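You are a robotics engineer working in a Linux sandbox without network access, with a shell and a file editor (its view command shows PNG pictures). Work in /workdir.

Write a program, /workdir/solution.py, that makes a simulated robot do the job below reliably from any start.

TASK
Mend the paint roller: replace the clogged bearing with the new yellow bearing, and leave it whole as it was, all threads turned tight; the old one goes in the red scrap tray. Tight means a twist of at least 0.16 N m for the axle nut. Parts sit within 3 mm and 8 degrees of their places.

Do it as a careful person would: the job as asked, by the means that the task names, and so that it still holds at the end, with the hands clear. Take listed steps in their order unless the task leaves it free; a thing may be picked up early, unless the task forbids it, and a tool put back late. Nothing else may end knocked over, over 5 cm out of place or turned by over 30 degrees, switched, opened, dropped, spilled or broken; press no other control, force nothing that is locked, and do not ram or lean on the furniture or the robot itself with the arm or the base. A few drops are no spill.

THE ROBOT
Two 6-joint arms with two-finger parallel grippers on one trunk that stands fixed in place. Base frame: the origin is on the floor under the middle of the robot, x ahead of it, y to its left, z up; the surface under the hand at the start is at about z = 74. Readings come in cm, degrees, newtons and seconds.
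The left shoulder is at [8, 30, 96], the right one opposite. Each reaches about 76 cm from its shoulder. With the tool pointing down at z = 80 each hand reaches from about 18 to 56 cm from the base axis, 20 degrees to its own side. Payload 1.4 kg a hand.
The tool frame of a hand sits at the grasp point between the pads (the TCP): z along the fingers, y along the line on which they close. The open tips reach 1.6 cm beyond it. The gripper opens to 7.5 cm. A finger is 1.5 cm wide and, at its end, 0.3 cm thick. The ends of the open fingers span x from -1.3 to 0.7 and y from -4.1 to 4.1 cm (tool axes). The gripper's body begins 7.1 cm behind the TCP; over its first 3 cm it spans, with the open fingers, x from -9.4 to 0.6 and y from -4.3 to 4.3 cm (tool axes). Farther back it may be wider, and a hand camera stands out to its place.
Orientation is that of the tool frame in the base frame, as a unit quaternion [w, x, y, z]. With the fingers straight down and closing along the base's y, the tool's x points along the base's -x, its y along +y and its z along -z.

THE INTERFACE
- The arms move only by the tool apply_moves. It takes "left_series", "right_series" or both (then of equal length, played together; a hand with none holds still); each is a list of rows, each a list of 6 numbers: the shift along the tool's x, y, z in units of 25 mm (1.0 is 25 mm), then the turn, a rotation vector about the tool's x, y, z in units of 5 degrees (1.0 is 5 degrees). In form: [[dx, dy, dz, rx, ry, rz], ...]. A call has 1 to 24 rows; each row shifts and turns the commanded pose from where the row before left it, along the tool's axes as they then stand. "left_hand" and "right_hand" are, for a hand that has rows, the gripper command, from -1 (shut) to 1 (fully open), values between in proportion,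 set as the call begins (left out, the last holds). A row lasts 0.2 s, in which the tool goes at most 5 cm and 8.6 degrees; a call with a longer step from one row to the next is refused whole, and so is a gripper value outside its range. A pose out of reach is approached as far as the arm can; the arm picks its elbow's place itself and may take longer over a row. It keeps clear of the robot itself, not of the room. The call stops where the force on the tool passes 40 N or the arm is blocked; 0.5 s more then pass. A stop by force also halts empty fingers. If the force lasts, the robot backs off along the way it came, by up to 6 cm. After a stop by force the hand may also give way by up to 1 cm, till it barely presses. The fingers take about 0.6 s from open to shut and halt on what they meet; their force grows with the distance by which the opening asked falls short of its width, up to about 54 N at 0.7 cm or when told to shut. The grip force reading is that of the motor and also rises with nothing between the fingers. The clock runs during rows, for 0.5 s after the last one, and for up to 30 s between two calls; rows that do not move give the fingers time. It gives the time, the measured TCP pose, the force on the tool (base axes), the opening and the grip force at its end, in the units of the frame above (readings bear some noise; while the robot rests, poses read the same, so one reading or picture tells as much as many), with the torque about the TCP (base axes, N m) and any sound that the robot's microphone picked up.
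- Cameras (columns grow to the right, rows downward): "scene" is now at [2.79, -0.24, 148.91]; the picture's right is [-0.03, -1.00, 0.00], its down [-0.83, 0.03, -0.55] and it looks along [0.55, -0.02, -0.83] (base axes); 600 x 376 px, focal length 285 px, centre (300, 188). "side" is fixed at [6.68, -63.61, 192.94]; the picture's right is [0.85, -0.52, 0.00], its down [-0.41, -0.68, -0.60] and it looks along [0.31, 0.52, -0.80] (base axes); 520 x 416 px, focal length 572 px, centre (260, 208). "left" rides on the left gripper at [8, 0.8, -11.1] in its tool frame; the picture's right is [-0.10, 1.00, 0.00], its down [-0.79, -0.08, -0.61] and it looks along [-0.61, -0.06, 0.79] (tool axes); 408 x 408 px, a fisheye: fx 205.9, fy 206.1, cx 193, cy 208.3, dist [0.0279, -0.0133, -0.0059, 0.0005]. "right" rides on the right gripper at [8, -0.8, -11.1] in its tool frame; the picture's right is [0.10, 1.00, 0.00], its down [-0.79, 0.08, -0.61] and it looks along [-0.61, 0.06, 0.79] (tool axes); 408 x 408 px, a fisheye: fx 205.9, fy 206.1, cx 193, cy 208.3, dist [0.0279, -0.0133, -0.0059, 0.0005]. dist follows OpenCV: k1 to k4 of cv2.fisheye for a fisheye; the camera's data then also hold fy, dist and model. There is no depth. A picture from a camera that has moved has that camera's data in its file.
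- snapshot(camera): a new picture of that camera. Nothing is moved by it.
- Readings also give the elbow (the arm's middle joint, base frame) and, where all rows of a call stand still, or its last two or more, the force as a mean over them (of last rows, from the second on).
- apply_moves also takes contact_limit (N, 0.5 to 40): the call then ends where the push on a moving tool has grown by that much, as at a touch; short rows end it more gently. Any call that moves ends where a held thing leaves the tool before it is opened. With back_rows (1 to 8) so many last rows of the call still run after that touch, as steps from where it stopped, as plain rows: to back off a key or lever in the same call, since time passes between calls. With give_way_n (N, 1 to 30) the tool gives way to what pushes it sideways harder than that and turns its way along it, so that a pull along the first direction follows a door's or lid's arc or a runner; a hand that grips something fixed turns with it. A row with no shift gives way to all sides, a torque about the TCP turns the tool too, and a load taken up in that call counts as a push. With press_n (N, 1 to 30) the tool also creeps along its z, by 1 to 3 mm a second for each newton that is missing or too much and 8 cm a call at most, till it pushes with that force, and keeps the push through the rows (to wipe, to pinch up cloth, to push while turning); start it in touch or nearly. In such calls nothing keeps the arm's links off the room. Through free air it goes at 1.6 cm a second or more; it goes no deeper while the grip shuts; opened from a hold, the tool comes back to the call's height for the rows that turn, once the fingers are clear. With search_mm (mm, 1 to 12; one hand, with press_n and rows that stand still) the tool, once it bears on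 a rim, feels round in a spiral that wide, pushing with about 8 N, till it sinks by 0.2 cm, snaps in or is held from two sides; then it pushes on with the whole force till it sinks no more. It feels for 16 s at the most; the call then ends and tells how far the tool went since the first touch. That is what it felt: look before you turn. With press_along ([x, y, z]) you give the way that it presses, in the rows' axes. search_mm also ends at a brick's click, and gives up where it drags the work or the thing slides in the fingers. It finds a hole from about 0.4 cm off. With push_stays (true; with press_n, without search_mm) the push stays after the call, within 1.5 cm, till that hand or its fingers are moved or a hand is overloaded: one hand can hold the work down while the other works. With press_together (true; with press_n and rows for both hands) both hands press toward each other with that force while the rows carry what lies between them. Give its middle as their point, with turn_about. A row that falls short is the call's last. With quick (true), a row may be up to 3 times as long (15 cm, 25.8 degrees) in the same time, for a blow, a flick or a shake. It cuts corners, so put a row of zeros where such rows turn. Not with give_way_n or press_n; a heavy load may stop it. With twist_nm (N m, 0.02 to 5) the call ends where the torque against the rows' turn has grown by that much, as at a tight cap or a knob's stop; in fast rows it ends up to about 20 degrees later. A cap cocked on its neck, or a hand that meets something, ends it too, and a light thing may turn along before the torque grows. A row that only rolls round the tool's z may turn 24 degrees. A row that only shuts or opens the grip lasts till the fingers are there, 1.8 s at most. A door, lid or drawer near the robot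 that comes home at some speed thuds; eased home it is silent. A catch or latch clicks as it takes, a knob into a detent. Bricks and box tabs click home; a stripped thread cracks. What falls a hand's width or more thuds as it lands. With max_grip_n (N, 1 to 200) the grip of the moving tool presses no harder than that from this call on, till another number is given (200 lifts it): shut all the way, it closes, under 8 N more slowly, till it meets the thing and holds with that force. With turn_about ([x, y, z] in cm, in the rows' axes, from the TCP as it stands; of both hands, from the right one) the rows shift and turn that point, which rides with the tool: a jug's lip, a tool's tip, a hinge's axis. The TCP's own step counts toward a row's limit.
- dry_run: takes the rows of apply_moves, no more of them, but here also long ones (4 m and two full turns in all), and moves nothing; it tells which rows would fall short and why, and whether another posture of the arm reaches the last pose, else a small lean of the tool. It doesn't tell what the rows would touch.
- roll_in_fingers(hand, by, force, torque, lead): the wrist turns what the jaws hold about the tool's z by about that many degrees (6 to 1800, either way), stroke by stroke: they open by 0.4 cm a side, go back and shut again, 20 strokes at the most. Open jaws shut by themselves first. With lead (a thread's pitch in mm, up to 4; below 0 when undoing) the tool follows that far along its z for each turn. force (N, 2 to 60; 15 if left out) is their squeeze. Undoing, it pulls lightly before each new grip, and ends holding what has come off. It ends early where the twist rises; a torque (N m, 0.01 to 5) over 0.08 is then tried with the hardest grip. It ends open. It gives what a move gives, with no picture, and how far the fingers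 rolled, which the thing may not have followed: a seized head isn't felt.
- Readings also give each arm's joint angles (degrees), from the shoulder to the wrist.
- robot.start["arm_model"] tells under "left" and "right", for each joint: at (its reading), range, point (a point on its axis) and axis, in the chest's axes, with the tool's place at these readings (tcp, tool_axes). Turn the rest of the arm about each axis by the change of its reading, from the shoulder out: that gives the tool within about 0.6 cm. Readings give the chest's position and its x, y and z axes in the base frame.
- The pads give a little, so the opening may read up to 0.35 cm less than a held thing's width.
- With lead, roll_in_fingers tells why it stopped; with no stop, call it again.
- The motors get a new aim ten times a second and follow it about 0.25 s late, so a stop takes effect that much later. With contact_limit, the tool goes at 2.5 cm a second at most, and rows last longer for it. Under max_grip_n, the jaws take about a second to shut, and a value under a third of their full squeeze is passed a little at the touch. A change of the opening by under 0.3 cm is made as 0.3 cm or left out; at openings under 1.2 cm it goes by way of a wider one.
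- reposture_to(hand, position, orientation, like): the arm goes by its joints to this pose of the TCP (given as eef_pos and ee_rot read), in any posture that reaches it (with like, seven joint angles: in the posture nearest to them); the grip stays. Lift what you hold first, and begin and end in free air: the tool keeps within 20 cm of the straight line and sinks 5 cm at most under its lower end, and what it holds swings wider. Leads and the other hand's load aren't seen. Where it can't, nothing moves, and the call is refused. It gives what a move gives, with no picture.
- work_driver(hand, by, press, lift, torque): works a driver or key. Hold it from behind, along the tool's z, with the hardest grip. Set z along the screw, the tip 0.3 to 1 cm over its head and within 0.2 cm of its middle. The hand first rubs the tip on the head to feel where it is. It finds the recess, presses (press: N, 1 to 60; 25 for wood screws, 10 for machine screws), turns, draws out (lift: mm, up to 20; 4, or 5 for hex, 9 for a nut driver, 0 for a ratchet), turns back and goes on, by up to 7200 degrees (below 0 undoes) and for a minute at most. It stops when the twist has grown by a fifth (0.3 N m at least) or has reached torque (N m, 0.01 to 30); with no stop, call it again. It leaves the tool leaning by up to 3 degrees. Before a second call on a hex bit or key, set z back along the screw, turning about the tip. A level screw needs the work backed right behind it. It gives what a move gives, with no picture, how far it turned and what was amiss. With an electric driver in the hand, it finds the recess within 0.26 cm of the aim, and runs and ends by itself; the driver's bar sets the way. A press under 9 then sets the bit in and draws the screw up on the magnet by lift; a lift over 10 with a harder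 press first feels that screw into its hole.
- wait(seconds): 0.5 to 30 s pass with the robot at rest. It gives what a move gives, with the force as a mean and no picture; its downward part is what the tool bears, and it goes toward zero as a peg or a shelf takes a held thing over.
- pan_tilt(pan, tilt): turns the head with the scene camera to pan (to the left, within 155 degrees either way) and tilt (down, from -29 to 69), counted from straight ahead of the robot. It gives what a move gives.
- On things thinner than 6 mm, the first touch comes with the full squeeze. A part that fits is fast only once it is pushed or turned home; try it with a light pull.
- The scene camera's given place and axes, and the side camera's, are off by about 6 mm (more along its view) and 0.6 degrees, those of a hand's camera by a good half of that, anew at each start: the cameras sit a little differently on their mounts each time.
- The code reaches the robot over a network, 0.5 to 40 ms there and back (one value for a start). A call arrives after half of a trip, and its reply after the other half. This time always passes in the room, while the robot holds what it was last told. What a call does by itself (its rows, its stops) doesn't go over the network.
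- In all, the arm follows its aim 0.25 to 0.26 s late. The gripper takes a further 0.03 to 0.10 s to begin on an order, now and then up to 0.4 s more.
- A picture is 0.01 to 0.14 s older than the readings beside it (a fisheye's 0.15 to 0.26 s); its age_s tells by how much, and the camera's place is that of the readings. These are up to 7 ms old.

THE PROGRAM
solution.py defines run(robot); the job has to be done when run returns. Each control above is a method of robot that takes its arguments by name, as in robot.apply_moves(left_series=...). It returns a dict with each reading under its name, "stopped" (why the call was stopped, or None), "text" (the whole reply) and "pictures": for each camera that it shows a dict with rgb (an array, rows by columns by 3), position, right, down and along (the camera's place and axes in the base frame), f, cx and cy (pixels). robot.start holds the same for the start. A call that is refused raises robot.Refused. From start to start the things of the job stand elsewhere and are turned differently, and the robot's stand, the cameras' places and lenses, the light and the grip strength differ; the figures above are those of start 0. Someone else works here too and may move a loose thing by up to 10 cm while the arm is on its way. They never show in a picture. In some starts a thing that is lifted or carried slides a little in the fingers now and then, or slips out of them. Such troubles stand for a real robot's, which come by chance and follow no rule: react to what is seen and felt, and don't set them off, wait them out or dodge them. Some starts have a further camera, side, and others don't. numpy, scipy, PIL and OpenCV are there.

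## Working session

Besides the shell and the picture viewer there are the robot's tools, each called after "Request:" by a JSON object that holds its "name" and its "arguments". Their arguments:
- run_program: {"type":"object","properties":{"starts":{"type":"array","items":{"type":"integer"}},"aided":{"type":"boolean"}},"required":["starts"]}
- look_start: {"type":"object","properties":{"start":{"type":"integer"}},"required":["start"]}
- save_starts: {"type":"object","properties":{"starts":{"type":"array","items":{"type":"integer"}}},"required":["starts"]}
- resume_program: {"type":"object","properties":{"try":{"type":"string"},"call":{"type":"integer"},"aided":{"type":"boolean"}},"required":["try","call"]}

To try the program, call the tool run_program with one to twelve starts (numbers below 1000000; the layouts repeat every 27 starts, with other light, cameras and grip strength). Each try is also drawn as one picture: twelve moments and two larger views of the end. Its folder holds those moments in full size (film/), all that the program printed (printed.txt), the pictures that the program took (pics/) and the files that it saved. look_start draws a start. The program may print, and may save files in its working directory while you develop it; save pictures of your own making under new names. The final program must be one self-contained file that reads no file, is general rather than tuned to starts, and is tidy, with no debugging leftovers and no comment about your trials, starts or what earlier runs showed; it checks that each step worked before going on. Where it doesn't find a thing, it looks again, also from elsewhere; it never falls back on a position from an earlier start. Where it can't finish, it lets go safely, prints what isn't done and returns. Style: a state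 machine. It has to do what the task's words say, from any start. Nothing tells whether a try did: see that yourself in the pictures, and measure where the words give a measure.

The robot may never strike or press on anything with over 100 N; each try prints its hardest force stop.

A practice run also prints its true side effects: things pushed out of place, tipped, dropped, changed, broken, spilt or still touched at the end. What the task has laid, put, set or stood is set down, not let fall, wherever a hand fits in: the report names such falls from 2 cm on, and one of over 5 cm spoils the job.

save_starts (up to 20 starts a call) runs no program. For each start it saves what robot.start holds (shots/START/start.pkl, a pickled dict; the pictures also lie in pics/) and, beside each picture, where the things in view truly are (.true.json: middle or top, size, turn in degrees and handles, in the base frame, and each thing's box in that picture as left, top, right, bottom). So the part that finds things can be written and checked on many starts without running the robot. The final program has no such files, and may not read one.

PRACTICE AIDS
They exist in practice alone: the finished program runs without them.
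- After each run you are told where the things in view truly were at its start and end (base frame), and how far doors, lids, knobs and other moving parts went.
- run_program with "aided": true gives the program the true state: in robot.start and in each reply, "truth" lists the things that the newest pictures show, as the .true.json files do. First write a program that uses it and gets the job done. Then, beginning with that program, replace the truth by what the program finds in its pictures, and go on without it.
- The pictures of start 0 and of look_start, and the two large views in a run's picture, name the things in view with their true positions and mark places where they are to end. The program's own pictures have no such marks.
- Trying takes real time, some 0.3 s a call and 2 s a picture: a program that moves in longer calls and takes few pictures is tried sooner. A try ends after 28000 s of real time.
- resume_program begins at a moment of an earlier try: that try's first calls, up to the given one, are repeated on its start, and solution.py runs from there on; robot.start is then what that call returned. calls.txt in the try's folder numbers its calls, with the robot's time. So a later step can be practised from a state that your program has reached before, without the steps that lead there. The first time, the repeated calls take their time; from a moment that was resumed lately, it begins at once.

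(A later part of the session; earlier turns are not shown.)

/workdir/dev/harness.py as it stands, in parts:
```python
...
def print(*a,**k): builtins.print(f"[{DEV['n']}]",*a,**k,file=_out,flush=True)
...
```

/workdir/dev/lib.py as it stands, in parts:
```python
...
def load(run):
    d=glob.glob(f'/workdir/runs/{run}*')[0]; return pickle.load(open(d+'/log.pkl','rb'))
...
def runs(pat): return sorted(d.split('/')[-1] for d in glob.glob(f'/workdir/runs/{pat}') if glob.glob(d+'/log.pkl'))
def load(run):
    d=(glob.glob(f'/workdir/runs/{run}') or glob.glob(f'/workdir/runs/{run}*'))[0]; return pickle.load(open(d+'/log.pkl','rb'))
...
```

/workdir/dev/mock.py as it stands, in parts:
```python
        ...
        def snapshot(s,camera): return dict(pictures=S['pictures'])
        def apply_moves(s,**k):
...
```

```bash
cd /workdir && cat src/a_geom.py src/b_board.py
```

```text
from contextlib import suppress

import cv2
import numpy as np
from scipy.ndimage import map_coordinates
from scipy.spatial.transform import Rotation

UP = np.array([0.0, 0.0, 1.0])
FINGERS_DOWN = np.diag([-1.0, 1.0, -1.0])
REAL_JOINTS = [0, 1, 3, 4, 5, 6]


# ---------------------------------------------------------------- geometry

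def unit(v):
    v = np.asarray(v, float)
    return v / np.maximum(np.linalg.norm(v, axis=-1, keepdims=True), 1e-12)


def turn(vector):
    """The matrix of a rotation vector in degrees."""
    return cv2.Rodrigues(np.radians(np.asarray(vector, float)))[0]


def turn_of(matrix):
    """The rotation vector, in degrees, of a matrix."""
    return np.degrees(Rotation.from_matrix(matrix).as_rotvec())


def angle_between(a, b):
    return float(np.degrees(np.arccos(np.clip(unit(a) @ unit(b), -1, 1))))


class Pose:
    """A place p and axes R; `a @ b` chains two poses, `a(points)` maps points."""

    def __init__(self, p=(0, 0, 0), R=np.eye(3)):
        self.p, self.R = np.array(p, float), np.array(R, float)

    def __matmul__(self, other):
        return Pose(self(other.p), self.R @ other.R)

    def __call__(self, points):
        return np.asarray(points, float) @ self.R.T + self.p

    @property
    def inv(self):
        return Pose(-self.R.T @ self.p, self.R.T)

    def shifted(self, by):
        return Pose(self.p + by, self.R)

    def nudged(self, step):
        """Shifted by step[:3] and turned about its own place by step[3:], in the outer axes."""
        return Pose(self.p + step[:3], turn(step[3:]) @ self.R)

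    def step_to(self, other):
        return np.r_[other.p - self.p, turn_of(other.R @ self.R.T)]


def upright(x, y, z, heading=0.0):
    return Pose((x, y, z), turn([0, 0, heading]))


def tool_axes(heading, lean=0.0):
    """Fingers down, the camera behind them as seen along `heading`; `lean` points them ahead."""
    return turn([0, 0, heading]) @ turn([0, -lean, 0]) @ FINGERS_DOWN


def wrapped(angle):
    return (angle + 180) % 360 - 180


def heading_of(tool):
    return np.degrees(np.arctan2(-tool.R[0, 1], tool.R[1, 1]))


def derivative(function, size, step=1e-2):
    """The Jacobian at zero of a function of `size` numbers, along a new last axis."""
    base = function(np.zeros(size))
    return np.stack([(function(e * step) - base) / step for e in np.eye(size)], -1)


class Cylinder:
    """A solid about the z axis of a pose."""

    def __init__(self, pose, radius, low, high):
        self.pose, self.radius, self.low, self.high = pose, radius, low, high

    def distance(self, points):
        x, y, z = self.pose.inv(points).T
        return np.maximum(np.hypot(x, y) - self.radius, np.maximum(self.low - z, z - self.high))

    def hides(self, points, eye, depth=1.0):
        """Which lines of sight meet it, up to `depth` times the way to their points."""
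        eye = self.pose.inv(eye)
        way = self.pose.inv(points) - eye
        ends = np.sort((np.array([self.low + 0.01, self.high - 0.01]) - eye[2]) / (way[:, 2:] + 1e-9), axis=1)
        first, last = np.maximum(ends[:, 0], 0), np.minimum(ends[:, 1], depth)
        nearest = np.clip(-(way[:, :2] @ eye[:2]) / ((way[:, :2] ** 2).sum(1) + 1e-9), first, last)
        return (first < last) & (np.linalg.norm(eye[:2] + way[:, :2] * nearest[:, None], axis=1) < self.radius - 0.01)


class Box:
    """A solid between two corners, along the axes of a pose."""

    def __init__(self, pose, low, high):
        self.pose, self.corners = pose, np.array([low, high], float)

    def distance(self, points):
        points = self.pose.inv(points)
        return np.maximum(self.corners[0] - points, points - self.corners[1]).max(1)

    def hides(self, points, eye, depth=1.0):
        eye = self.pose.inv(eye)
        ends = np.sort((self.corners - eye)[:, None] / (self.pose.inv(points) - eye + 1e-9), axis=0)
        return np.maximum(ends[0].max(1), 0) < np.minimum(ends[1].min(1), depth)


class Kinematics:
    def __init__(self, start, side):
        model = start["arm_model"][side]
        chest = Pose(start["chest position"], np.array(start["chest axes"]).T)
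        self.home = np.array(model["at"])[REAL_JOINTS]
        self.limits = np.array(model["range"])[REAL_JOINTS]
        self.points = chest(np.array(model["point"])[REAL_JOINTS])
        self.axes = unit(np.array(model["axis"])[REAL_JOINTS] @ chest.R.T)
        self.tool = chest @ Pose(model["tcp"], Rotation.from_matrix(np.array(model["tool_axes"]).T).as_matrix())

    def chain(self, q):
        """The tool's pose, and each joint's place and axis."""
        link, points, axes = Pose(), [], []
        for point, axis, angle in zip(self.points, self.axes, q - self.home):
            points.append(link(point))
            axes.append(link.R @ axis)
            R = turn(axis * angle)
            link = link @ Pose(point - R @ point, R)
        return link @ self.tool, np.array(points), np.array(axes)

    def pose(self, q):
        return self.chain(q)[0]

    def solve(self, goal, seed):
        """The joint angles nearest to `seed` for a pose, and whether they get there."""
        q = np.array(seed, float)
        for _ in range(40):
            pose, points, axes = self.chain(q)
            error = pose.step_to(goal)
            if np.abs(error).max() < 2e-3:
                return q, True
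            J = np.vstack([np.radians(np.cross(axes, pose.p - points)).T, axes.T])
            step = np.linalg.solve(J.T @ J + 1e-4 * np.eye(6), J.T @ error)
            q += step * min(1.0, 20 / np.abs(step).max())
            q[2] = max(q[2], 5.0)
        return q, False

    def margin(self, q):
        """Degrees left to the nearest joint limit or to a stretched elbow."""
        return min((q - self.limits[:, 0]).min(), (self.limits[:, 1] - q).min(), (q[2] - 20) / 2)


# ---------------------------------------------------------------- pictures

class View:
    """A picture with its lens and its camera's pose."""

    def __init__(self, picture):
        level = np.percentile(np.mean(picture["rgb"], 2), 80) + 1          # cameras differ widely in their exposure
        self.rgb = np.float32(picture["rgb"] * (np.clip(level, 140, 185) / level))
        axes = np.array([picture["right"], picture["down"], picture["along"]]).T
        self.pose = Pose(picture["position"], Rotation.from_matrix(axes).as_matrix())
        self.focal = np.array([picture["f"], picture.get("fy", picture["f"])])
        self.centre = np.array([picture["cx"], picture["cy"]]) - 0.5
        self.fisheye = picture["dist"] if picture.get("model") == "fisheye" else None
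        self.free = np.ones(self.rgb.shape[:2], bool)
        self.tints, self.screens = None, []        # screens: solids that hide things in this picture alone

    def bend(self, angle):
        k, a = self.fisheye, angle * angle
        return 1 + a * (k[0] + a * (k[1] + a * (k[2] + a * k[3])))

    def project(self, points, pose=None):
        pose = pose or self.pose
        X = (np.asarray(points, float) - pose.p) @ pose.R
        if self.fisheye is None:
            return X[..., :2] / np.maximum(X[..., 2:], 1e-3) * self.focal + self.centre
        r = np.hypot(X[..., 0], X[..., 1]) + 1e-12
        angle = np.minimum(np.arctan2(r, X[..., 2]), 1.5)
        return X[..., :2] * (angle * self.bend(angle) / r)[..., None] * self.focal + self.centre

    def rays(self, pixels):
        m = (np.asarray(pixels, float) - self.centre) / self.focal
        if self.fisheye is None:
            return unit(np.concatenate([m, np.ones_like(m[..., :1])], -1)) @ self.pose.R.T
        bent = np.linalg.norm(m, axis=-1, keepdims=True) + 1e-12
        angle = bent
        for _ in range(6):
            angle = bent / self.bend(angle)
        return np.concatenate([m * np.sin(angle) / bent, np.cos(angle)], -1) @ self.pose.R.T

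    def on_level(self, pixels, z):
        rays = self.rays(pixels)
        return self.pose.p + rays * (z - self.pose.p[2]) / np.minimum(rays[..., 2:], -1e-3)

    def look_up(self, image, pixels, outside=0):
        i = np.round(pixels).astype(int)
        h, w = image.shape[:2]
        inside = (i[..., 0] >= 0) & (i[..., 0] < w) & (i[..., 1] >= 0) & (i[..., 1] < h)
        values = image[np.clip(i[..., 1], 0, h - 1), np.clip(i[..., 0], 0, w - 1)]
        values[~inside] = outside
        return values

    def sees(self, points, solids, pose=None):
        pose = pose or self.pose
        seen = self.look_up(self.free, self.project(points, pose), False)
        for solid in solids + self.screens:
            seen &= ~solid.hides(points, pose.p, 0.965)
        return seen

    def normals(self, points, tangents, outward, pose=None):
        """The unit directions in the picture that cross edges outward."""
        pixels = self.project(points, pose)
        along = self.project(points + 0.01 * tangents, pose) - pixels
        normals = unit(np.c_[along[:, 1], -along[:, 0]])
        side = ((self.project(points + 0.01 * outward, pose) - pixels) * normals).sum(1)
        return normals * np.where(side < 0, -1, 1)[:, None]


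def blur(image, sigma):
    return cv2.GaussianBlur(np.asarray(image, np.float32), (0, 0), sigma)


def sample(image, pixels):
    return map_coordinates(image, [pixels[..., 1], pixels[..., 0]], order=1, mode="nearest")


def line_points(a, b, count):
    a, b = np.array(a, float), np.array(b, float)
    return a + (b - a) * ((np.arange(count) + 0.5) / count)[:, None]


def steepest_drop(image, pixels, normals, reach, least):
    """How far along each normal the image falls most steeply, and where there is such an edge.

    In an image with several channels, the fall is from the colour inside to the colour outside.
    """
    t = np.arange(-reach - 1, reach + 1.01, 0.25)
    line = pixels[:, None] + normals[:, None] * t[None, :, None]
    beside = np.c_[-normals[:, 1], normals[:, 0]][:, None]
    profile = np.stack([sum(sample(channel, line + beside * k) for k in (-1, 0, 1)) / 3
                        for channel in np.moveaxis(np.atleast_3d(image), 2, 0)], -1)
    way = unit(profile[:, 0] - profile[:, -1]) if image.ndim == 3 else np.ones((len(pixels), 1))
    drop = np.einsum("ptc,pc->pt", profile[:, :-6] - profile[:, 6:], way)
    k = np.clip(drop.argmax(1), 1, drop.shape[1] - 2)
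    a, b, c = (drop[np.arange(len(k)), k + d] for d in (-1, 0, 1))
    peak = np.clip(0.5 * (a - c) / np.minimum(a - 2 * b + c, -1e-6), -1, 1)
    return t[3:-3][k] + 0.25 * peak, (b >= a) & (b >= c) & (b > least)


def fit_outline(view, outline, spread, inside, edges, least, weight, stages=((4, 1.5), (3, 0.8), (2, 0.4), (2, 0.3))):
    """Fits a model's outline to a picture, from a guess with the covariance `spread`.

    outline(step) gives what is in sight after a step from the guess: a function from steps to its pixels, and the
    normals. A random search on the image `inside`, high within the outline, comes first; then the `edges` refine it.
    Returns the step, the information on it, and the share of the outline that lies on an edge.
    """
    size = len(spread)
    prior, step = np.linalg.inv(spread), np.zeros(size)
    pixels_at, normals = outline(step)
    if len(normals) < 20:
        return step, np.zeros((size, size)), 0.0
    if inside is not None:
        pixels, J, random = pixels_at(step)[::2], derivative(pixels_at, size)[::2], np.random.default_rng(0)
        for width, margin in ((1.3, 3), (0.4, 2), (0.15, 1.5)):
            trials = step + random.multivariate_normal(np.zeros(size), spread * width ** 2, 2000)
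            moved, across = pixels + np.einsum("pij,tj->tpi", J, trials), margin * normals[::2]
            contrast = (view.look_up(inside, moved - across) - view.look_up(inside, moved + across)).mean(1)
            step = trials[(contrast - 0.004 * np.einsum("ti,ij,tj->t", trials, prior, trials)).argmax()]
    for reach, scale in stages:
        pixels_at, normals = outline(step)
        if len(normals) < 20:
            return step, np.zeros((size, size)), 0.0
        offsets, found = steepest_drop(edges, pixels_at(step), normals, reach, least)
        A = np.einsum("pi,pij->pj", normals, derivative(lambda d: pixels_at(step + d), size))[found]
        more, b = np.zeros(size), offsets[found]
        for _ in range(8):
            w = weight / (1 + ((b - A @ more) / scale) ** 2)
            information = A.T @ (A * w[:, None])
            more = np.linalg.solve(information + prior, A.T @ (w * b) - prior @ step)
        step = step + more
    return step, information, (np.abs(b - A @ more) < 0.75).sum() / max(len(normals), 30)


# ---------------------------------------------------------------- the board and the fingers in a picture
# Work frame: the origin is on the board's top under the axle, x points along the handle, z up.

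BOARD_HEIGHT = 74.9                # about, in the base frame
BOARD = (-8.0, 26.0, -57.0, 5.0)
PLATE = (-3.48, 19.05, -3.98, 3.98)
TABLE_TOP, PLATE_TOP = -0.9, 0.8
HANDLE, HANDLE_HEIGHT = (7.0, 19.0, -1.2, 1.2), 9.3
BOARD_EDGE_Z = (-0.37, 0.0)        # the height of the outline where a side faces the camera, and where not
PLATE_EDGE_Z = (0.54, PLATE_TOP)

# A finger's outline in the tool frame, y counted outward from its pad.
FINGER_BACK = np.array([[-0.77, 0, 0.95], [-1.67, 0, -0.1], [-2.32, 0, -1.15], [-3.07, 0, -2.35]])
FINGER_FRONT = np.array([[0.86, 0.165, 0.75], [0.86, 0.45, -1.05], [0.86, 0.786, -2.15],
                         [0.86, 1.476, -3.75], [0.86, 2.016, -5.05]])


def slab_edges(bounds, heights, spacing, eye):
    """Points on the outline of a flat box, and their outward normals."""
    x0, x1, y0, y1 = bounds
    corners = np.array([(x0, y0), (x1, y0), (x1, y1), (x0, y1), (x0, y0)])
    points, normals = [], []
    for a, b in zip(corners[:-1], corners[1:]):
        outward = unit([b[1] - a[1], a[0] - b[0], 0])
        z = heights[0] if (eye[:2] - a) @ outward[:2] > 0 else heights[1]
        points.append(line_points((*a, z), (*b, z), int(np.linalg.norm(b - a) / spacing))[1:-1])
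        normals.append(np.tile(outward, (len(points[-1]), 1)))
    return np.vstack(points), np.vstack(normals)


def woodiness(view):
    warmth = (view.rgb[..., 0] - view.rgb[..., 2]) / (view.rgb.sum(2) + 30)
    return blur(np.clip((warmth - 0.03) / 0.12, 0, 1), 1.2)


def inset(bounds, points):
    """How far points lie inside a rectangle."""
    x0, x1, y0, y1 = bounds
    x, y = points[..., 0], points[..., 1]
    return np.minimum(np.minimum(x - x0, x1 - x), np.minimum(y - y0, y1 - y))


def level_grid(bounds, spacing, z=0.0):
    x0, x1, y0, y1 = bounds
    x, y = np.meshgrid(np.arange(x0, x1 + 1e-6, spacing), np.arange(y0, y1 + 1e-6, spacing), indexing="ij")
    return np.stack([x, y, np.full(x.shape, float(z))], -1)


def mean_over(image, region):
    """At each pixel, the image's mean over a region about it."""
    return cv2.filter2D(np.asarray(image, np.float32), -1, region / region.sum())


def find_board(view, robot_solids):
    """The work frame in the base frame, from a picture of the head's camera, or None."""
    grid = level_grid((-40, 130, -110, 110), 1.0, BOARD_HEIGHT)
    seen = view.sees(grid.reshape(-1, 3), robot_solids(Pose())).reshape(grid.shape[:2])
    wood = np.where(seen, view.look_up(woodiness(view), view.project(grid)), 0.5)
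    bluish = blur(np.clip(5 * (view.rgb[..., 2] - view.rgb[..., 0]) / (view.rgb.sum(2) + 30) - 0.5, 0, 1), 1.0)
    blue = view.look_up(bluish, view.project(grid + HANDLE_HEIGHT * UP))
    best, board = -1.0, None
    for heading in range(0, 360, 3):
        near = upright(0, 0, 0, heading).inv(level_grid((-66, 66, -66, 66), 1.0))
        edge, plate = inset(BOARD, near), inset(PLATE, near)
        score = (mean_over(wood, abs(edge - 2) < 2) - mean_over(wood, abs(edge + 2) < 2)
                 + 0.4 * (mean_over(wood, edge > 0) - mean_over(wood, plate > 0)) + mean_over(blue, inset(HANDLE, near) > 0))
        if score.max() > best:
            best, board = score.max(), upright(*grid.reshape(-1, 3)[score.argmax()], heading)

    camera = board.inv @ view.pose
    H = derivative(lambda d: camera.step_to(Pose().nudged(d).inv @ camera), 6)
    spread = np.eye(9) * 1e-4
    spread[:6, :6] = H @ np.diag(np.array([1.2, 1.2, 0.7, 0.5, 0.5, 2.0]) ** 2) @ H.T
    solids = frame_solids(Pose()) + [Cylinder(Pose(), 2.8, 3, 15)] + robot_solids(board)
    step, _, agreement = fit_camera(view, camera, np.zeros(3), spread, solids)
    fitted = view.pose @ camera.nudged(step[:6]).inv
    if agreement > 0.55:
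        return upright(*fitted.p[:2], (fitted.p[2] + 2 * BOARD_HEIGHT) / 3, turn_of(fitted.R)[2])


def fit_camera(view, camera, plate, spread, solids):
    """Fits a camera's pose and the base plate's place (x, y, heading) to the edges of the board and the plate."""
    board_points, board_normals = slab_edges(BOARD, BOARD_EDGE_Z, 0.7, camera.p)
    plate_points, plate_normals = slab_edges(PLATE, PLATE_EDGE_Z, 0.4, camera.p)
    outward = np.vstack([board_normals, -plate_normals])

    def points_at(step):
        x, y, heading = plate + step[6:]
        return np.vstack([board_points, upright(x, y, 0, heading)(plate_points)])

    def outline(step):
        points, pose = points_at(step), camera.nudged(step[:6])
        seen = view.sees(points, solids, pose)
        normals = view.normals(points, np.cross(outward, UP), outward, pose)[seen]
        return lambda s: view.project(points_at(s)[seen], camera.nudged(s[:6])), normals

    rough = (np.diag(spread).reshape(3, 3).sum(1) > (0.2, 0.8, 1.0)).any()
    warmth = blur(view.rgb[..., 0] - view.rgb[..., 2], 0.7)
    return fit_outline(view, outline, spread, woodiness(view) if rough else None, warmth, 12, 3.0,
                       ((6, 2.5), (4, 1.5), (3, 0.8), (2, 0.4), (2, 0.3)))


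def fit_mount(view, given, width):
    """The camera's true pose in the tool frame, from the outline of the open fingers, and the share that agrees."""
    points, tangents, outward = [], [], []
    for side in (-1, 1):
        for edge, out in ((FINGER_BACK, -side), (FINGER_FRONT, side)):
            corners = (edge + [0, width / 2, 0]) * [1, side, 1]
            for a, b in zip(corners[:-1], corners[1:]):
                points.append(line_points(a, b, 6))
                tangents.append(np.tile(unit(b - a), (6, 1)))
                outward.append(np.tile([0.0, out, 0.0], (6, 1)))
    points, tangents, outward = np.vstack(points), np.vstack(tangents), np.vstack(outward)

    def outline(step):
        return lambda s: view.project(points, given.nudged(s)), view.normals(points, tangents, outward, given.nudged(step))

    darkness = -blur(np.minimum(view.rgb.mean(2), 110), 0.7)
    step, _, agreement = fit_outline(view, outline, np.eye(6), None, darkness, 12, 1 / 6,
                                     ((14, 4), (8, 2), (4, 1), (3, 0.5), (3, 0.5)))
    return given.nudged(step), agreement


def hand_mask(view, mount, width):
    """The pixels of a hand camera that lie in the lens's circle and are not covered by the gripper."""
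    h, w = view.rgb.shape[:2]
    covered = np.zeros((h, w), np.uint8)
    for side in (-1, 1):
        finger = np.vstack([[[0.2, 0, 1.6], [0.8, 0.2, 1.6]], FINGER_FRONT, [[0.86, 2.5, -7.0], [0.86, 0, -7.0], [-6, 0, -6.0]],
                            FINGER_BACK[::-1]])
        outline = view.project((finger + [0, width / 2, 0]) * [1, side, 1], mount)
        cv2.fillConvexPoly(covered, cv2.convexHull(np.round(outline).astype(np.int32)), 1)
    rail = view.project(line_points((0.8, -7, -6.6), (0.8, 7, -6.6), 15), mount)
    body = np.vstack([rail, [[rail[-1, 0] - 40, h], [rail[0, 0] + 40, h]]])
    cv2.fillPoly(covered, [np.round(body).astype(np.int32)], 1)
    rows, columns = np.mgrid[:h, :w]
    in_circle = np.hypot(columns - view.centre[0], rows - view.centre[1]) < 1.04 * view.focal[0]
    in_circle &= (np.minimum(rows, h - 1 - rows) > 3) & (np.minimum(columns, w - 1 - columns) > 3)
    return in_circle & (cv2.dilate(covered, np.ones((5, 5), np.uint8)) == 0)
```

```bash
cd /workdir && (timeout 500 python3 dev/mock.py 0 12 2>&1 | tail -5 | cut -c1-250); cat src/*.py > solution.py && python3 -m py_compile solution.py && python3 -m pyflakes solution.py 2>/dev/null; wc solution.py; mkdir -p old/src_045 && cp src/*.py old/src_045/
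```

```text
OK  0 None ['12'] left 490 calls 15s l:nut>-3,12 l:end>-3,-13 l:sle>11,-9 l:clo>-4,-26 r:clo>8,-52 DONE | 0.4 3.0 3.5 12.9 14.0
 1911 10838 91564 solution.py
```

Request:
{"name": "run_program", "arguments": {"starts": [400,401,402,403,404,405,406,407,408,409,410,411], "aided": false}}

```text
start 400: the program ran to its end; ended at 1253 s after 778 calls; force stops 0; side effects: none; picture: runs/045_start400/film.png
truly, at the start (base frame, cm): new yellow bearing middle [43.1, 14.4, 75.7], turned -36.0 degrees; short roller sleeve middle [43.0, 33.0, 83.3], turned -90.0 degrees; black end bearing middle [43.0, 33.0, 88.3], turned -90.0 degrees; axle nut middle [43.0, 33.0, 89.7], turned -90.0 degrees; clogged bearing middle [43.0, 33.0, 78.7], turned -90.0 degrees; roller scrap top [51.0, -18.5, 75.3], turned -90.0 degrees; red scrap tray middle [51.0, -18.5, 76.0], turned -90.0 degrees; roller work board middle [52.0, 7.0, 74.4], turned -90.0 degrees; clamped roller frame middle [50.7, 33.0, 82.6], turned -90.0 degrees
truly, at the end (base frame, cm): new yellow bearing middle [43.0, 33.0, 78.7], turned 98.0 degrees; short roller sleeve middle [42.9, 32.9, 83.3], turned -100.0 degrees; black end bearing middle [43.0, 32.9, 88.3], turned -107.0 degrees; axle nut middle [43.0, 33.0, 89.7], turned -152.0 degrees; clogged bearing middle [50.8, -18.8, 76.1], turned 58.0 degrees; roller scrap top [51.0, -18.5, 75.3], turned -90.0 degrees; red scrap tray middle [51.0, -18.5, 76.0], turned -90.0 degrees
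Done: the roller is whole with its new bearing, the nut is tight, and the clogged bearing is in the tray.

start 401: the program ran to its end; ended at 1238 s after 739 calls; force stops 0; side effects: none; picture: runs/045_start401/film.png
truly, at the start (base frame, cm): new yellow bearing middle [51.9, 3.9, 75.7], turned 60.0 degrees; short roller sleeve middle [48.0, 23.0, 83.3], turned -90.0 degrees; black end bearing middle [48.0, 23.0, 88.3], turned -90.0 degrees; axle nut middle [48.0, 23.0, 89.7], turned -90.0 degrees; clogged bearing middle [48.0, 23.0, 78.7], turned -90.0 degrees; roller scrap top [56.0, -28.5, 75.3], turned -90.0 degrees; red scrap tray middle [56.0, -28.5, 76.0], turned -90.0 degrees; clamped roller frame middle [55.7, 23.0, 82.6], turned -90.0 degrees; roller work board middle [57.0, -3.0, 74.4], turned -90.0 degrees; wax pot middle [79.7, 32.0, 77.1], turned -90.0 degrees; green touch-up pot middle [79.7, 24.0, 77.5], turned -90.0 degrees
truly, at the end (base frame, cm): new yellow bearing middle [47.9, 23.0, 78.7], turned -62.0 degrees; short roller sleeve middle [47.9, 22.9, 83.3], turned -98.0 degrees; black end bearing middle [47.9, 23.0, 88.3], turned -77.0 degrees; axle nut middle [48.0, 23.0, 89.7], turned -152.0 degrees; clogged bearing middle [55.8, -28.8, 76.1], turned 32.0 degrees; roller scrap top [56.0, -28.5, 75.3], turned -90.0 degrees; red scrap tray middle [56.0, -28.5, 76.0], turned -90.0 degrees; clamped roller frame middle [55.7, 23.0, 82.6], turned -90.0 degrees
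Done: the roller is whole with its new bearing, the nut is tight, and the clogged bearing is in the tray.

start 402: the program ran to its end; ended at 1204 s after 763 calls; force stops 0; side effects: none; picture: runs/045_start402/film.png
truly, at the start (base frame, cm): new yellow bearing middle [50.2, 6.3, 75.7], turned -93.0 degrees; short roller sleeve middle [48.0, 28.0, 83.3], turned -90.0 degrees; black end bearing middle [48.0, 28.0, 88.3], turned -90.0 degrees; axle nut middle [48.0, 28.0, 89.7], turned -90.0 degrees; clogged bearing middle [48.0, 28.0, 78.7], turned -90.0 degrees; roller scrap top [56.0, -23.5, 75.3], turned -90.0 degrees; red scrap tray middle [56.0, -23.5, 76.0], turned -90.0 degrees; roller work board middle [57.0, 2.0, 74.4], turned -90.0 degrees
truly, at the end (base frame, cm): new yellow bearing middle [48.0, 28.1, 78.7], turned -68.0 degrees; short roller sleeve middle [48.0, 27.9, 83.3], turned -87.0 degrees; black end bearing middle [48.0, 28.0, 88.3], turned -70.0 degrees; axle nut middle [48.0, 28.0, 89.7], turned -144.0 degrees; clogged bearing middle [55.9, -23.7, 76.1], turned -137.0 degrees; roller scrap top [56.0, -23.5, 75.3], turned -90.0 degrees; red scrap tray middle [56.0, -23.5, 76.0], turned -90.0 degrees
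Done: the roller is whole with its new bearing, the nut is tight, and the clogged bearing is in the tray.

start 403: the program ran to its end; ended at 1293 s after 809 calls; force stops 0; side effects: none; picture: runs/045_start403/film.png
truly, at the start (base frame, cm): new yellow bearing middle [45.2, -4.6, 75.7], turned 104.0 degrees; short roller sleeve middle [48.0, 18.0, 83.3], turned -90.0 degrees; black end bearing middle [48.0, 18.0, 88.3], turned -90.0 degrees; axle nut middle [48.0, 18.0, 89.7], turned -90.0 degrees; clogged bearing middle [48.0, 18.0, 78.7], turned -90.0 degrees; roller scrap top [56.0, -33.5, 75.3], turned -90.0 degrees; red scrap tray middle [56.0, -33.5, 76.0], turned -90.0 degrees; clamped roller frame middle [55.7, 18.0, 82.6], turned -90.0 degrees; roller work board middle [57.0, -8.0, 74.4], turned -90.0 degrees; wax pot middle [79.7, 27.0, 77.1], turned -90.0 degrees; green touch-up pot middle [79.7, 19.0, 77.5], turned -90.0 degrees
truly, at the end (base frame, cm): new yellow bearing middle [48.0, 18.0, 78.7], turned -14.0 degrees; short roller sleeve middle [47.9, 17.9, 83.3], turned -77.0 degrees; black end bearing middle [48.0, 18.0, 88.3], turned -84.0 degrees; axle nut middle [47.9, 18.0, 89.7], turned -129.0 degrees; clogged bearing middle [55.8, -33.6, 76.1], turned -58.0 degrees; roller scrap top [56.0, -33.5, 75.3], turned -90.0 degrees; red scrap tray middle [56.0, -33.5, 76.0], turned -90.0 degrees; clamped roller frame middle [55.7, 18.0, 82.6], turned -90.0 degrees
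Done: the roller is whole with its new bearing, the nut is tight, and the clogged bearing is in the tray.

start 404: the program ran to its end; ended at 1610 s after 1081 calls; force stops 0; side effects: none; picture: runs/045_start404/film.png
truly, at the start (base frame, cm): new yellow bearing middle [53.9, 5.4, 75.7], turned 112.0 degrees; short roller sleeve middle [48.0, 23.0, 83.3], turned -90.0 degrees; black end bearing middle [48.0, 23.0, 88.3], turned -90.0 degrees; axle nut middle [48.0, 23.0, 89.7], turned -90.0 degrees; clogged bearing middle [48.0, 23.0, 78.7], turned -90.0 degrees; roller scrap top [56.0, -28.5, 75.3], turned -90.0 degrees; red scrap tray middle [56.0, -28.5, 76.0], turned -90.0 degrees; clamped roller frame middle [55.7, 23.0, 82.6], turned -90.0 degrees; roller work board middle [57.0, -3.0, 74.4], turned -90.0 degrees; wax pot middle [79.7, 32.0, 77.1], turned -90.0 degrees; green touch-up pot middle [79.7, 24.0, 77.5], turned -90.0 degrees
truly, at the end (base frame, cm): new yellow bearing middle [48.1, 23.0, 78.7], turned 35.0 degrees; short roller sleeve middle [48.0, 23.0, 83.3], turned -118.0 degrees; black end bearing middle [48.1, 23.0, 88.3], turned -77.0 degrees; axle nut middle [48.0, 23.0, 89.7], turned -167.0 degrees; clogged bearing middle [55.7, -28.2, 76.1], turned 40.0 degrees; roller scrap top [56.0, -28.5, 75.3], turned -90.0 degrees; red scrap tray middle [56.0, -28.5, 76.0], turned -90.0 degrees; clamped roller frame middle [55.8, 23.0, 82.6], turned -90.0 degrees
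Done: the roller is whole with its new bearing, the nut is tight, and the clogged bearing is in the tray.

start 405: the program ran to its end; ended at 1276 s after 762 calls; force stops 0; side effects: none; picture: runs/045_start405/film.png
truly, at the start (base frame, cm): new yellow bearing middle [45.8, 1.6, 75.7], turned -177.0 degrees; short roller sleeve middle [43.0, 23.0, 83.3], turned -90.0 degrees; black end bearing middle [43.0, 23.0, 88.3], turned -90.0 degrees; axle nut middle [43.0, 23.0, 89.7], turned -90.0 degrees; clogged bearing middle [43.0, 23.0, 78.7], turned -90.0 degrees; roller scrap top [51.0, -28.5, 75.3], turned -90.0 degrees; red scrap tray middle [51.0, -28.5, 76.0], turned -90.0 degrees; clamped roller frame middle [50.7, 23.0, 82.6], turned -90.0 degrees; roller work board middle [52.0, -3.0, 74.4], turned -90.0 degrees; wax pot middle [74.7, 32.0, 77.1], turned -90.0 degrees; green touch-up pot middle [74.7, 24.0, 77.5], turned -90.0 degrees
truly, at the end (base frame, cm): new yellow bearing middle [43.0, 23.1, 78.7], turned -168.0 degrees; short roller sleeve middle [42.8, 23.1, 83.3], turned -104.0 degrees; black end bearing middle [43.0, 23.1, 88.3], turned -57.0 degrees; axle nut middle [43.0, 23.1, 89.7], turned -130.0 degrees; clogged bearing middle [50.8, -28.6, 76.1], turned -96.0 degrees; roller scrap top [51.0, -28.5, 75.3], turned -90.0 degrees; red scrap tray middle [51.0, -28.5, 76.0], turned -90.0 degrees; clamped roller frame middle [50.7, 23.0, 82.6], turned -90.0 degrees
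Trouble: the end bearing is not where it was.
Done: the roller is whole with its new bearing, the nut is tight, and the clogged bearing is in the tray.

start 406: the program ran to its end; ended at 1265 s after 810 calls; force stops 0; side effects: none; picture: runs/045_start406/film.png
truly, at the start (base frame, cm): new yellow bearing middle [47.5, 13.1, 75.7], turned 167.0 degrees; short roller sleeve middle [48.0, 23.0, 83.3], turned -90.0 degrees; black end bearing middle [48.0, 23.0, 88.3], turned -90.0 degrees; axle nut middle [48.0, 23.0, 89.7], turned -90.0 degrees; clogged bearing middle [48.0, 23.0, 78.7], turned -90.0 degrees; roller scrap top [56.0, -28.5, 75.3], turned -90.0 degrees; red scrap tray middle [56.0, -28.5, 76.0], turned -90.0 degrees; clamped roller frame middle [55.7, 23.0, 82.6], turned -90.0 degrees; roller work board middle [57.0, -3.0, 74.4], turned -90.0 degrees; wax pot middle [79.7, 32.0, 77.1], turned -90.0 degrees; green touch-up pot middle [79.7, 24.0, 77.5], turned -90.0 degrees
truly, at the end (base frame, cm): new yellow bearing middle [48.0, 23.0, 78.7], turned 176.0 degrees; short roller sleeve middle [47.9, 22.9, 83.3], turned -117.0 degrees; black end bearing middle [48.0, 23.0, 88.3], turned -78.0 degrees; axle nut middle [48.0, 23.0, 89.7], turned -150.0 degrees; clogged bearing middle [55.8, -28.6, 76.1], turned -85.0 degrees; roller scrap top [56.0, -28.5, 75.3], turned -90.0 degrees; red scrap tray middle [56.0, -28.5, 76.0], turned -90.0 degrees; clamped roller frame middle [55.8, 23.0, 82.6], turned -90.0 degrees
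Done: the roller is whole with its new bearing, the nut is tight, and the clogged bearing is in the tray.

start 407: the program ran to its end; ended at 1462 s after 952 calls; force stops 0; side effects: none; picture: runs/045_start407/film.png
truly, at the start (base frame, cm): new yellow bearing middle [40.6, 7.6, 75.7], turned -43.0 degrees; short roller sleeve middle [48.0, 18.0, 83.3], turned -90.0 degrees; black end bearing middle [48.0, 18.0, 88.3], turned -90.0 degrees; axle nut middle [48.0, 18.0, 89.7], turned -90.0 degrees; clogged bearing middle [48.0, 18.0, 78.7], turned -90.0 degrees; roller scrap top [56.0, -33.5, 75.3], turned -90.0 degrees; red scrap tray middle [56.0, -33.5, 76.0], turned -90.0 degrees; clamped roller frame middle [55.7, 18.0, 82.6], turned -90.0 degrees; roller work board middle [57.0, -8.0, 74.4], turned -90.0 degrees; wax pot middle [79.7, 27.0, 77.1], turned -90.0 degrees; green touch-up pot middle [79.7, 19.0, 77.5], turned -90.0 degrees
truly, at the end (base frame, cm): new yellow bearing middle [48.0, 18.0, 78.7], turned -71.0 degrees; short roller sleeve middle [47.9, 17.9, 83.3], turned -85.0 degrees; black end bearing middle [48.0, 18.0, 88.3], turned -85.0 degrees; axle nut middle [48.0, 18.0, 89.7], turned 173.0 degrees; clogged bearing middle [55.7, -33.5, 76.1], turned 178.0 degrees; roller scrap top [56.0, -33.5, 75.3], turned -90.0 degrees; red scrap tray middle [56.0, -33.5, 76.0], turned -90.0 degrees; clamped roller frame middle [55.7, 18.0, 82.6], turned -90.0 degrees
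Trouble: the new bearing is not where it was.
Done: the roller is whole with its new bearing, the nut is tight, and the clogged bearing is in the tray.

start 408: the program ran to its end; ended at 1400 s after 912 calls; force stops 0; side effects: none; picture: runs/045_start408/film.png
truly, at the start (base frame, cm): new yellow bearing middle [44.4, -0.1, 75.7], turned 132.0 degrees; short roller sleeve middle [48.0, 18.0, 83.3], turned -90.0 degrees; black end bearing middle [48.0, 18.0, 88.3], turned -90.0 degrees; axle nut middle [48.0, 18.0, 89.7], turned -90.0 degrees; clogged bearing middle [48.0, 18.0, 78.7], turned -90.0 degrees; roller scrap top [56.0, -33.5, 75.3], turned -90.0 degrees; red scrap tray middle [56.0, -33.5, 76.0], turned -90.0 degrees; clamped roller frame middle [55.7, 18.0, 82.6], turned -90.0 degrees; roller work board middle [57.0, -8.0, 74.4], turned -90.0 degrees; wax pot middle [79.7, 27.0, 77.1], turned -90.0 degrees; green touch-up pot middle [79.7, 19.0, 77.5], turned -90.0 degrees
truly, at the end (base frame, cm): new yellow bearing middle [48.0, 18.0, 78.7], turned 123.0 degrees; short roller sleeve middle [48.1, 17.9, 83.3], turned -84.0 degrees; black end bearing middle [48.0, 17.9, 88.3], turned -83.0 degrees; axle nut middle [48.0, 17.9, 89.7], turned 159.0 degrees; clogged bearing middle [56.1, -33.3, 76.1], turned 170.0 degrees; roller scrap top [56.0, -33.5, 75.3], turned -90.0 degrees; red scrap tray middle [56.0, -33.5, 76.0], turned -90.0 degrees; clamped roller frame middle [55.7, 18.0, 82.6], turned -90.0 degrees
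Done: the roller is whole with its new bearing, the nut is tight, and the clogged bearing is in the tray.

start 409: the program ran to its end; ended at 1351 s after 825 calls; force stops 0; side effects: none; picture: runs/045_start409/film.png
truly, at the start (base frame, cm): new yellow bearing middle [49.9, 3.1, 75.7], turned -112.0 degrees; short roller sleeve middle [48.0, 23.0, 83.3], turned -90.0 degrees; black end bearing middle [48.0, 23.0, 88.3], turned -90.0 degrees; axle nut middle [48.0, 23.0, 89.7], turned -90.0 degrees; clogged bearing middle [48.0, 23.0, 78.7], turned -90.0 degrees; roller scrap top [56.0, -28.5, 75.3], turned -90.0 degrees; red scrap tray middle [56.0, -28.5, 76.0], turned -90.0 degrees; clamped roller frame middle [55.7, 23.0, 82.6], turned -90.0 degrees; roller work board middle [57.0, -3.0, 74.4], turned -90.0 degrees; wax pot middle [79.7, 32.0, 77.1], turned -90.0 degrees; green touch-up pot middle [79.7, 24.0, 77.5], turned -90.0 degrees
truly, at the end (base frame, cm): new yellow bearing middle [47.9, 23.0, 78.7], turned -98.0 degrees; short roller sleeve middle [47.8, 23.0, 83.3], turned -89.0 degrees; black end bearing middle [47.9, 23.0, 88.3], turned -76.0 degrees; axle nut middle [48.0, 23.0, 89.7], turned -151.0 degrees; clogged bearing middle [56.1, -28.7, 76.1], turned -115.0 degrees; roller scrap top [56.0, -28.5, 75.3], turned -90.0 degrees; red scrap tray middle [56.0, -28.5, 76.0], turned -90.0 degrees; clamped roller frame middle [55.7, 23.0, 82.6], turned -90.0 degrees
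Trouble: the right arm was stopped: stopped in row 6 (right hand): the held thing left the tool; the commanded pose is now the measured one.
Done: the roller is whole with its new bearing, the nut is tight, and the clogged bearing is in the tray.

start 410: the program ran to its end; ended at 1234 s after 767 calls; force stops 0; side effects: none; picture: runs/045_start410/film.png
truly, at the start (base frame, cm): new yellow bearing middle [36.2, 10.3, 75.7], turned -19.0 degrees; short roller sleeve middle [43.0, 23.0, 83.3], turned -90.0 degrees; black end bearing middle [43.0, 23.0, 88.3], turned -90.0 degrees; axle nut middle [43.0, 23.0, 89.7], turned -90.0 degrees; clogged bearing middle [43.0, 23.0, 78.7], turned -90.0 degrees; roller scrap top [51.0, -28.5, 75.3], turned -90.0 degrees; red scrap tray middle [51.0, -28.5, 76.0], turned -90.0 degrees; clamped roller frame middle [50.7, 23.0, 82.6], turned -90.0 degrees; roller work board middle [52.0, -3.0, 74.4], turned -90.0 degrees; wax pot middle [74.7, 32.0, 77.1], turned -90.0 degrees; green touch-up pot middle [74.7, 24.0, 77.5], turned -90.0 degrees
truly, at the end (base frame, cm): new yellow bearing middle [42.9, 23.0, 78.7], turned -56.0 degrees; short roller sleeve middle [42.8, 23.0, 83.3], turned -88.0 degrees; black end bearing middle [43.0, 23.1, 88.3], turned -78.0 degrees; axle nut middle [43.0, 23.0, 89.7], turned -137.0 degrees; clogged bearing middle [50.7, -28.8, 76.1], turned -137.0 degrees; roller scrap top [51.0, -28.5, 75.3], turned -90.0 degrees; red scrap tray middle [51.0, -28.5, 76.0], turned -90.0 degrees; clamped roller frame middle [50.7, 23.0, 82.6], turned -90.0 degrees
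Trouble: the clogged bearing is not where it was.
Done: the roller is whole with its new bearing, the nut is tight, and the clogged bearing is in the tray.

start 411: the program ran to its end; ended at 1233 s after 747 calls; force stops 0; side effects: none; picture: runs/045_start411/film.png
truly, at the start (base frame, cm): new yellow bearing middle [34.2, 9.8, 75.7], turned -3.0 degrees; short roller sleeve middle [38.0, 28.0, 83.3], turned -90.0 degrees; black end bearing middle [38.0, 28.0, 88.3], turned -90.0 degrees; axle nut middle [38.0, 28.0, 89.7], turned -90.0 degrees; clogged bearing middle [38.0, 28.0, 78.7], turned -90.0 degrees; roller scrap top [46.0, -23.5, 75.3], turned -90.0 degrees; red scrap tray middle [46.0, -23.5, 76.0], turned -90.0 degrees; roller work board middle [47.0, 2.0, 74.4], turned -90.0 degrees; clamped roller frame middle [45.7, 28.0, 82.6], turned -90.0 degrees; yellow duster middle [81.4, -38.2, 76.3], its own corners [[71.9, -30.9, 74.1], [74.8, -39.3, 74.1], [74.0, -48.4, 74.6], [87.7, -33.5, 74.1]], 26% lying open
truly, at the end (base frame, cm): new yellow bearing middle [38.0, 28.0, 78.7], turned -83.0 degrees; short roller sleeve middle [37.9, 27.9, 83.3], turned -91.0 degrees; black end bearing middle [37.9, 28.0, 88.3], turned -78.0 degrees; axle nut middle [38.0, 28.0, 89.7], turned -147.0 degrees; clogged bearing middle [45.9, -23.7, 76.1], turned -26.0 degrees; roller scrap top [46.0, -23.5, 75.3], turned -90.0 degrees; red scrap tray middle [46.0, -23.5, 76.0], turned -90.0 degrees
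Done: the roller is whole with its new bearing, the nut is tight, and the clogged bearing is in the tray.
```

```bash
cd /workdir && ls runs/045_start409 && cmp solution.py runs/045_start409/solution.py && echo same
tail -5 runs/045_start408/calls.txt | cut -c1-300
```

```text
calls.txt
film
film.png
pics
printed.txt
solution.py
same
908 1392.6 s apply_moves
909 1394.5 s apply_moves
910 1395.6 s wait
911 1395.6 s snapshot
912 1400.2 s apply_moves
```

View /workdir/runs/045_start409/film.png

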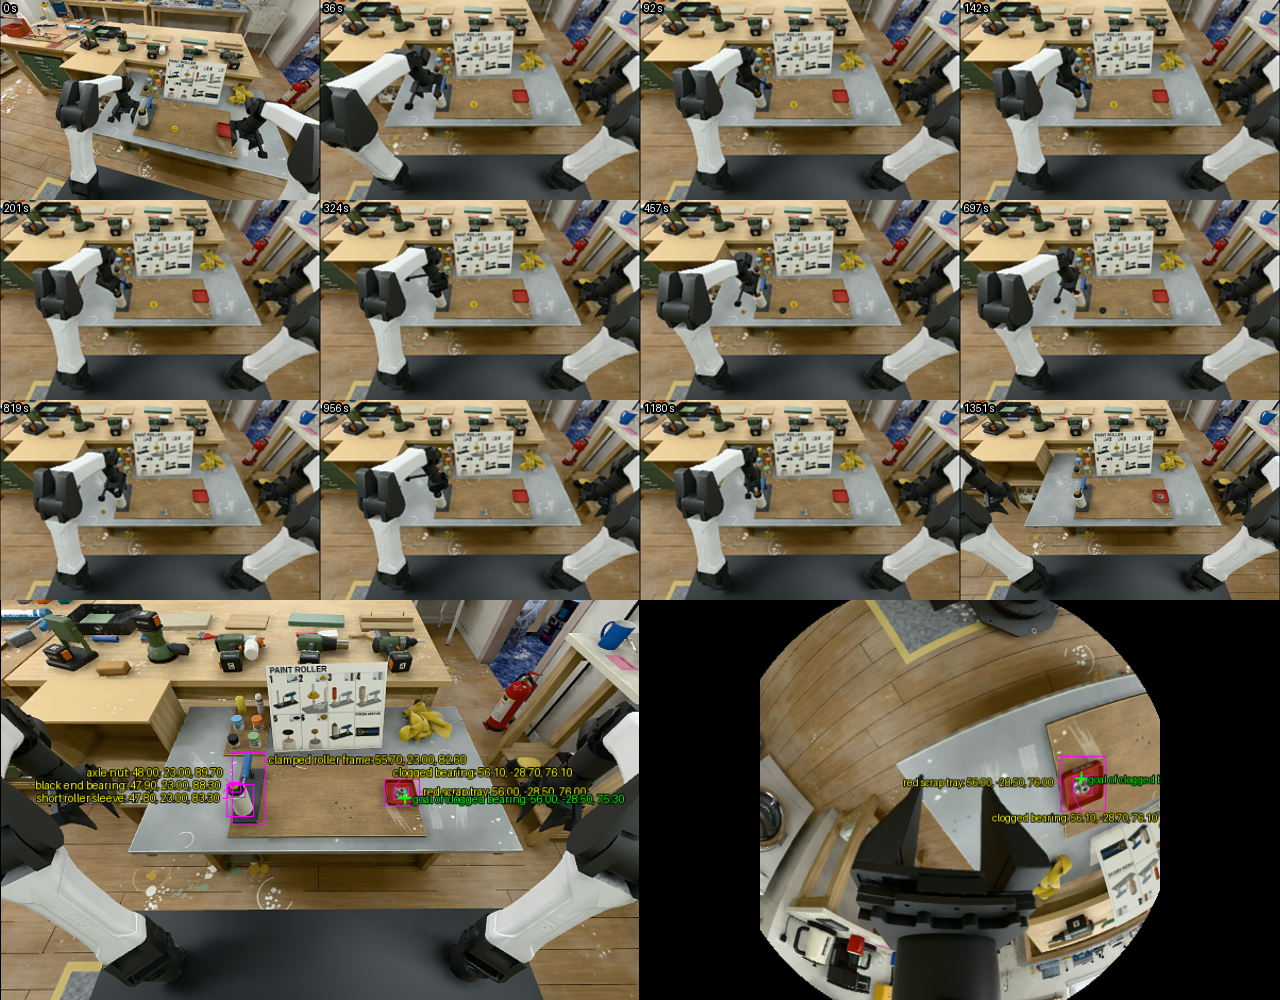

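```bash
cd /workdir && cat > /tmp/t11.py <<'E'
exec(open('/workdir/dev/lib.py').read())
import re
def nut(r):
    for t in r.get('truth',[]) or []:
        if 'axle nut' in t['name']: return t
for run in runs('044*'):
    L=load(run); calls=[x for x in L['log'] if x[0]=='call']
    txt=open(f'/workdir/runs/{run}/out.txt').read()
    a=int(re.findall(r'\[(\d+)\] tighten',txt)[-1]); b=int(re.findall(r'\[(\d+)\] centre_sleeve',txt)[0])
    side='left' if 'left_series' in calls[a][2] or 'left_series' in calls[a+1][2] else 'right'
    n0=nut(L['start']); 
    seq=[(k,nut(c[3])['yaw'],round(nut(c[3])['centre'][2],2)) for k,c in enumerate(calls) if a-45<k<b+3 and c[1]=='snapshot' and nut(c[3])]
    tw=[c[3][side+'_ft_torque'][2] for c in calls[a:b] if c[1]=='apply_moves']
    print(run,n0['yaw'],n0['centre'][2],[(k-a,y,z) for k,y,z in seq],'max',max(tw))
print(n0)
print([c[1] for c in calls[a:b] if 'truth' in c[3]])
E
python3 /tmp/t11.py | cut -c1-330
```

```text
044_start245 -90.0 89.7 [(-32, -160.0, 89.8), (-10, -100.0, 89.7), (4, -130.0, 89.7), (18, -130.0, 89.7), (20, -130.0, 89.7)] max 0.39
044_start298 -90.0 89.7 [(-35, 87.0, 89.9), (-16, 150.0, 89.8), (4, -148.0, 89.7), (26, -158.0, 89.7), (28, -158.0, 89.7)] max 0.36
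044_start300 -90.0 89.7 [(-35, 156.0, 89.8), (-14, -136.0, 89.7), (4, -151.0, 89.7), (18, -151.0, 89.7), (20, -151.0, 89.7)] max 0.54
044_start304 -90.0 89.7 [(-35, 163.0, 89.8), (-11, -133.0, 89.7), (4, -151.0, 89.7), (21, -151.0, 89.7), (23, -151.0, 89.7)] max 0.44
044_start305 -90.0 89.7 [(-37, 100.0, 89.8), (-16, 170.0, 89.7), (4, 154.0, 89.7), (24, 154.0, 89.7), (26, 154.0, 89.7)] max 0.29
044_start308 -90.0 89.7 [(-34, 89.0, 89.9), (-17, 159.0, 89.8), (4, -136.0, 89.7), (20, -136.0, 89.7), (22, -136.0, 89.7)] max 0.43
044_start310 -135.0 89.7 [(-39, 113.0, 89.8), (-20, -177.0, 89.7), (4, 166.0, 89.7), (15, 166.0, 89.7), (17, 166.0, 89.7), (18, 166.0, 89.7)] max 0.37
044_start313 -90.0 89.7 [(-31, 156.0, 89.8), (-10, -133.0, 89.7), (4, -150.0, 89.7), (19, -150.0, 89.7), (21, -150.0, 89.7)] max 0.49
044_start318 -90.0 89.7 [(-41, 113.0, 89.9), (-26, -173.0, 89.8), (-9, -112.0, 89.7), (4, -129.0, 89.7), (16, -129.0, 89.7), (18, -129.0, 89.7)] max 0.38
044_start320 -90.0 89.7 [(-29, 91.0, 89.8), (-11, 164.0, 89.7), (4, 148.0, 89.7), (16, 148.0, 89.7), (18, 148.0, 89.7)] max 0.35
044_start322 -90.0 89.7 [(-37, 108.0, 89.9), (-19, 170.0, 89.8), (4, -115.0, 89.7), (32, -132.0, 89.7), (34, -132.0, 89.7)] max 0.43
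044_start53 -90.0 89.7 [(-36, 77.0, 89.9), (-18, 139.0, 89.8), (4, -147.0, 89.7), (17, -148.0, 89.7), (19, -148.0, 89.7)] max 0.35
{'name': 'axle nut', 'centre': [48.0, 23.0, 89.7], 'size': [2.7, 2.7, 1.5], 'yaw': -90.0, 'tilt': 0, 'foot_top_z': [88.9, 90.4]}
['apply_moves', 'apply_moves', 'apply_moves', 'wait', 'snapshot', 'apply_moves', 'apply_moves', 'apply_moves', 'apply_moves', 'apply_moves', 'apply_moves', 'apply_moves', 'apply_moves', 'apply_moves', 'apply_moves', 'apply_moves', 'wait', 'snapshot']
```

```bash
cd /workdir && cat > solution.py <<'E'
import numpy as np
from scipy.spatial.transform import Rotation
def run(robot):
    r = robot.start
    def nut(r):
        return [t['yaw'] for t in r.get('truth', []) if 'axle nut' in t['name']]
    def turn(r, deg):
        w, x, y, z = r['left_ee_rot']
        up = Rotation.from_quat([x, y, z, w]).as_matrix()[2]
        return robot.apply_moves(left_series=[[0, 0, 0, *map(float, up * deg / 5)], [0] * 6], turn_about=[0.05, 0, 1.15])
    robot.snapshot(camera='left')
    out = []
    for k in range(60):
        r = turn(r, 0.5)
        out.append(f"{(k + 1) * 0.5}:{r['left_ft_torque'][2]:.2f}/{r['left_width']:.2f}/{nut(r)}")
        if k % 4 == 3:
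            out.append('snap' + str(nut(robot.snapshot(camera='left'))))
    print('undo', ' '.join(out))
    r = robot.apply_moves(left_series=[[0] * 6] * 4, left_hand=0.2)
    for way in (1, -1):
        out = []
        for k in range(12):
            r = turn(r, way * 1.0)
            out.append(r['left_ft_torque'][2])
        print('free', way, out)
E
sed -n 732,737p runs/044_start305/calls.txt
```

```text
732 1207.7 s apply_moves
733 1208.8 s apply_moves
734 1210.0 s apply_moves
735 1210.9 s apply_moves
736 1212.2 s apply_moves
737 1213.8 s apply_moves
```

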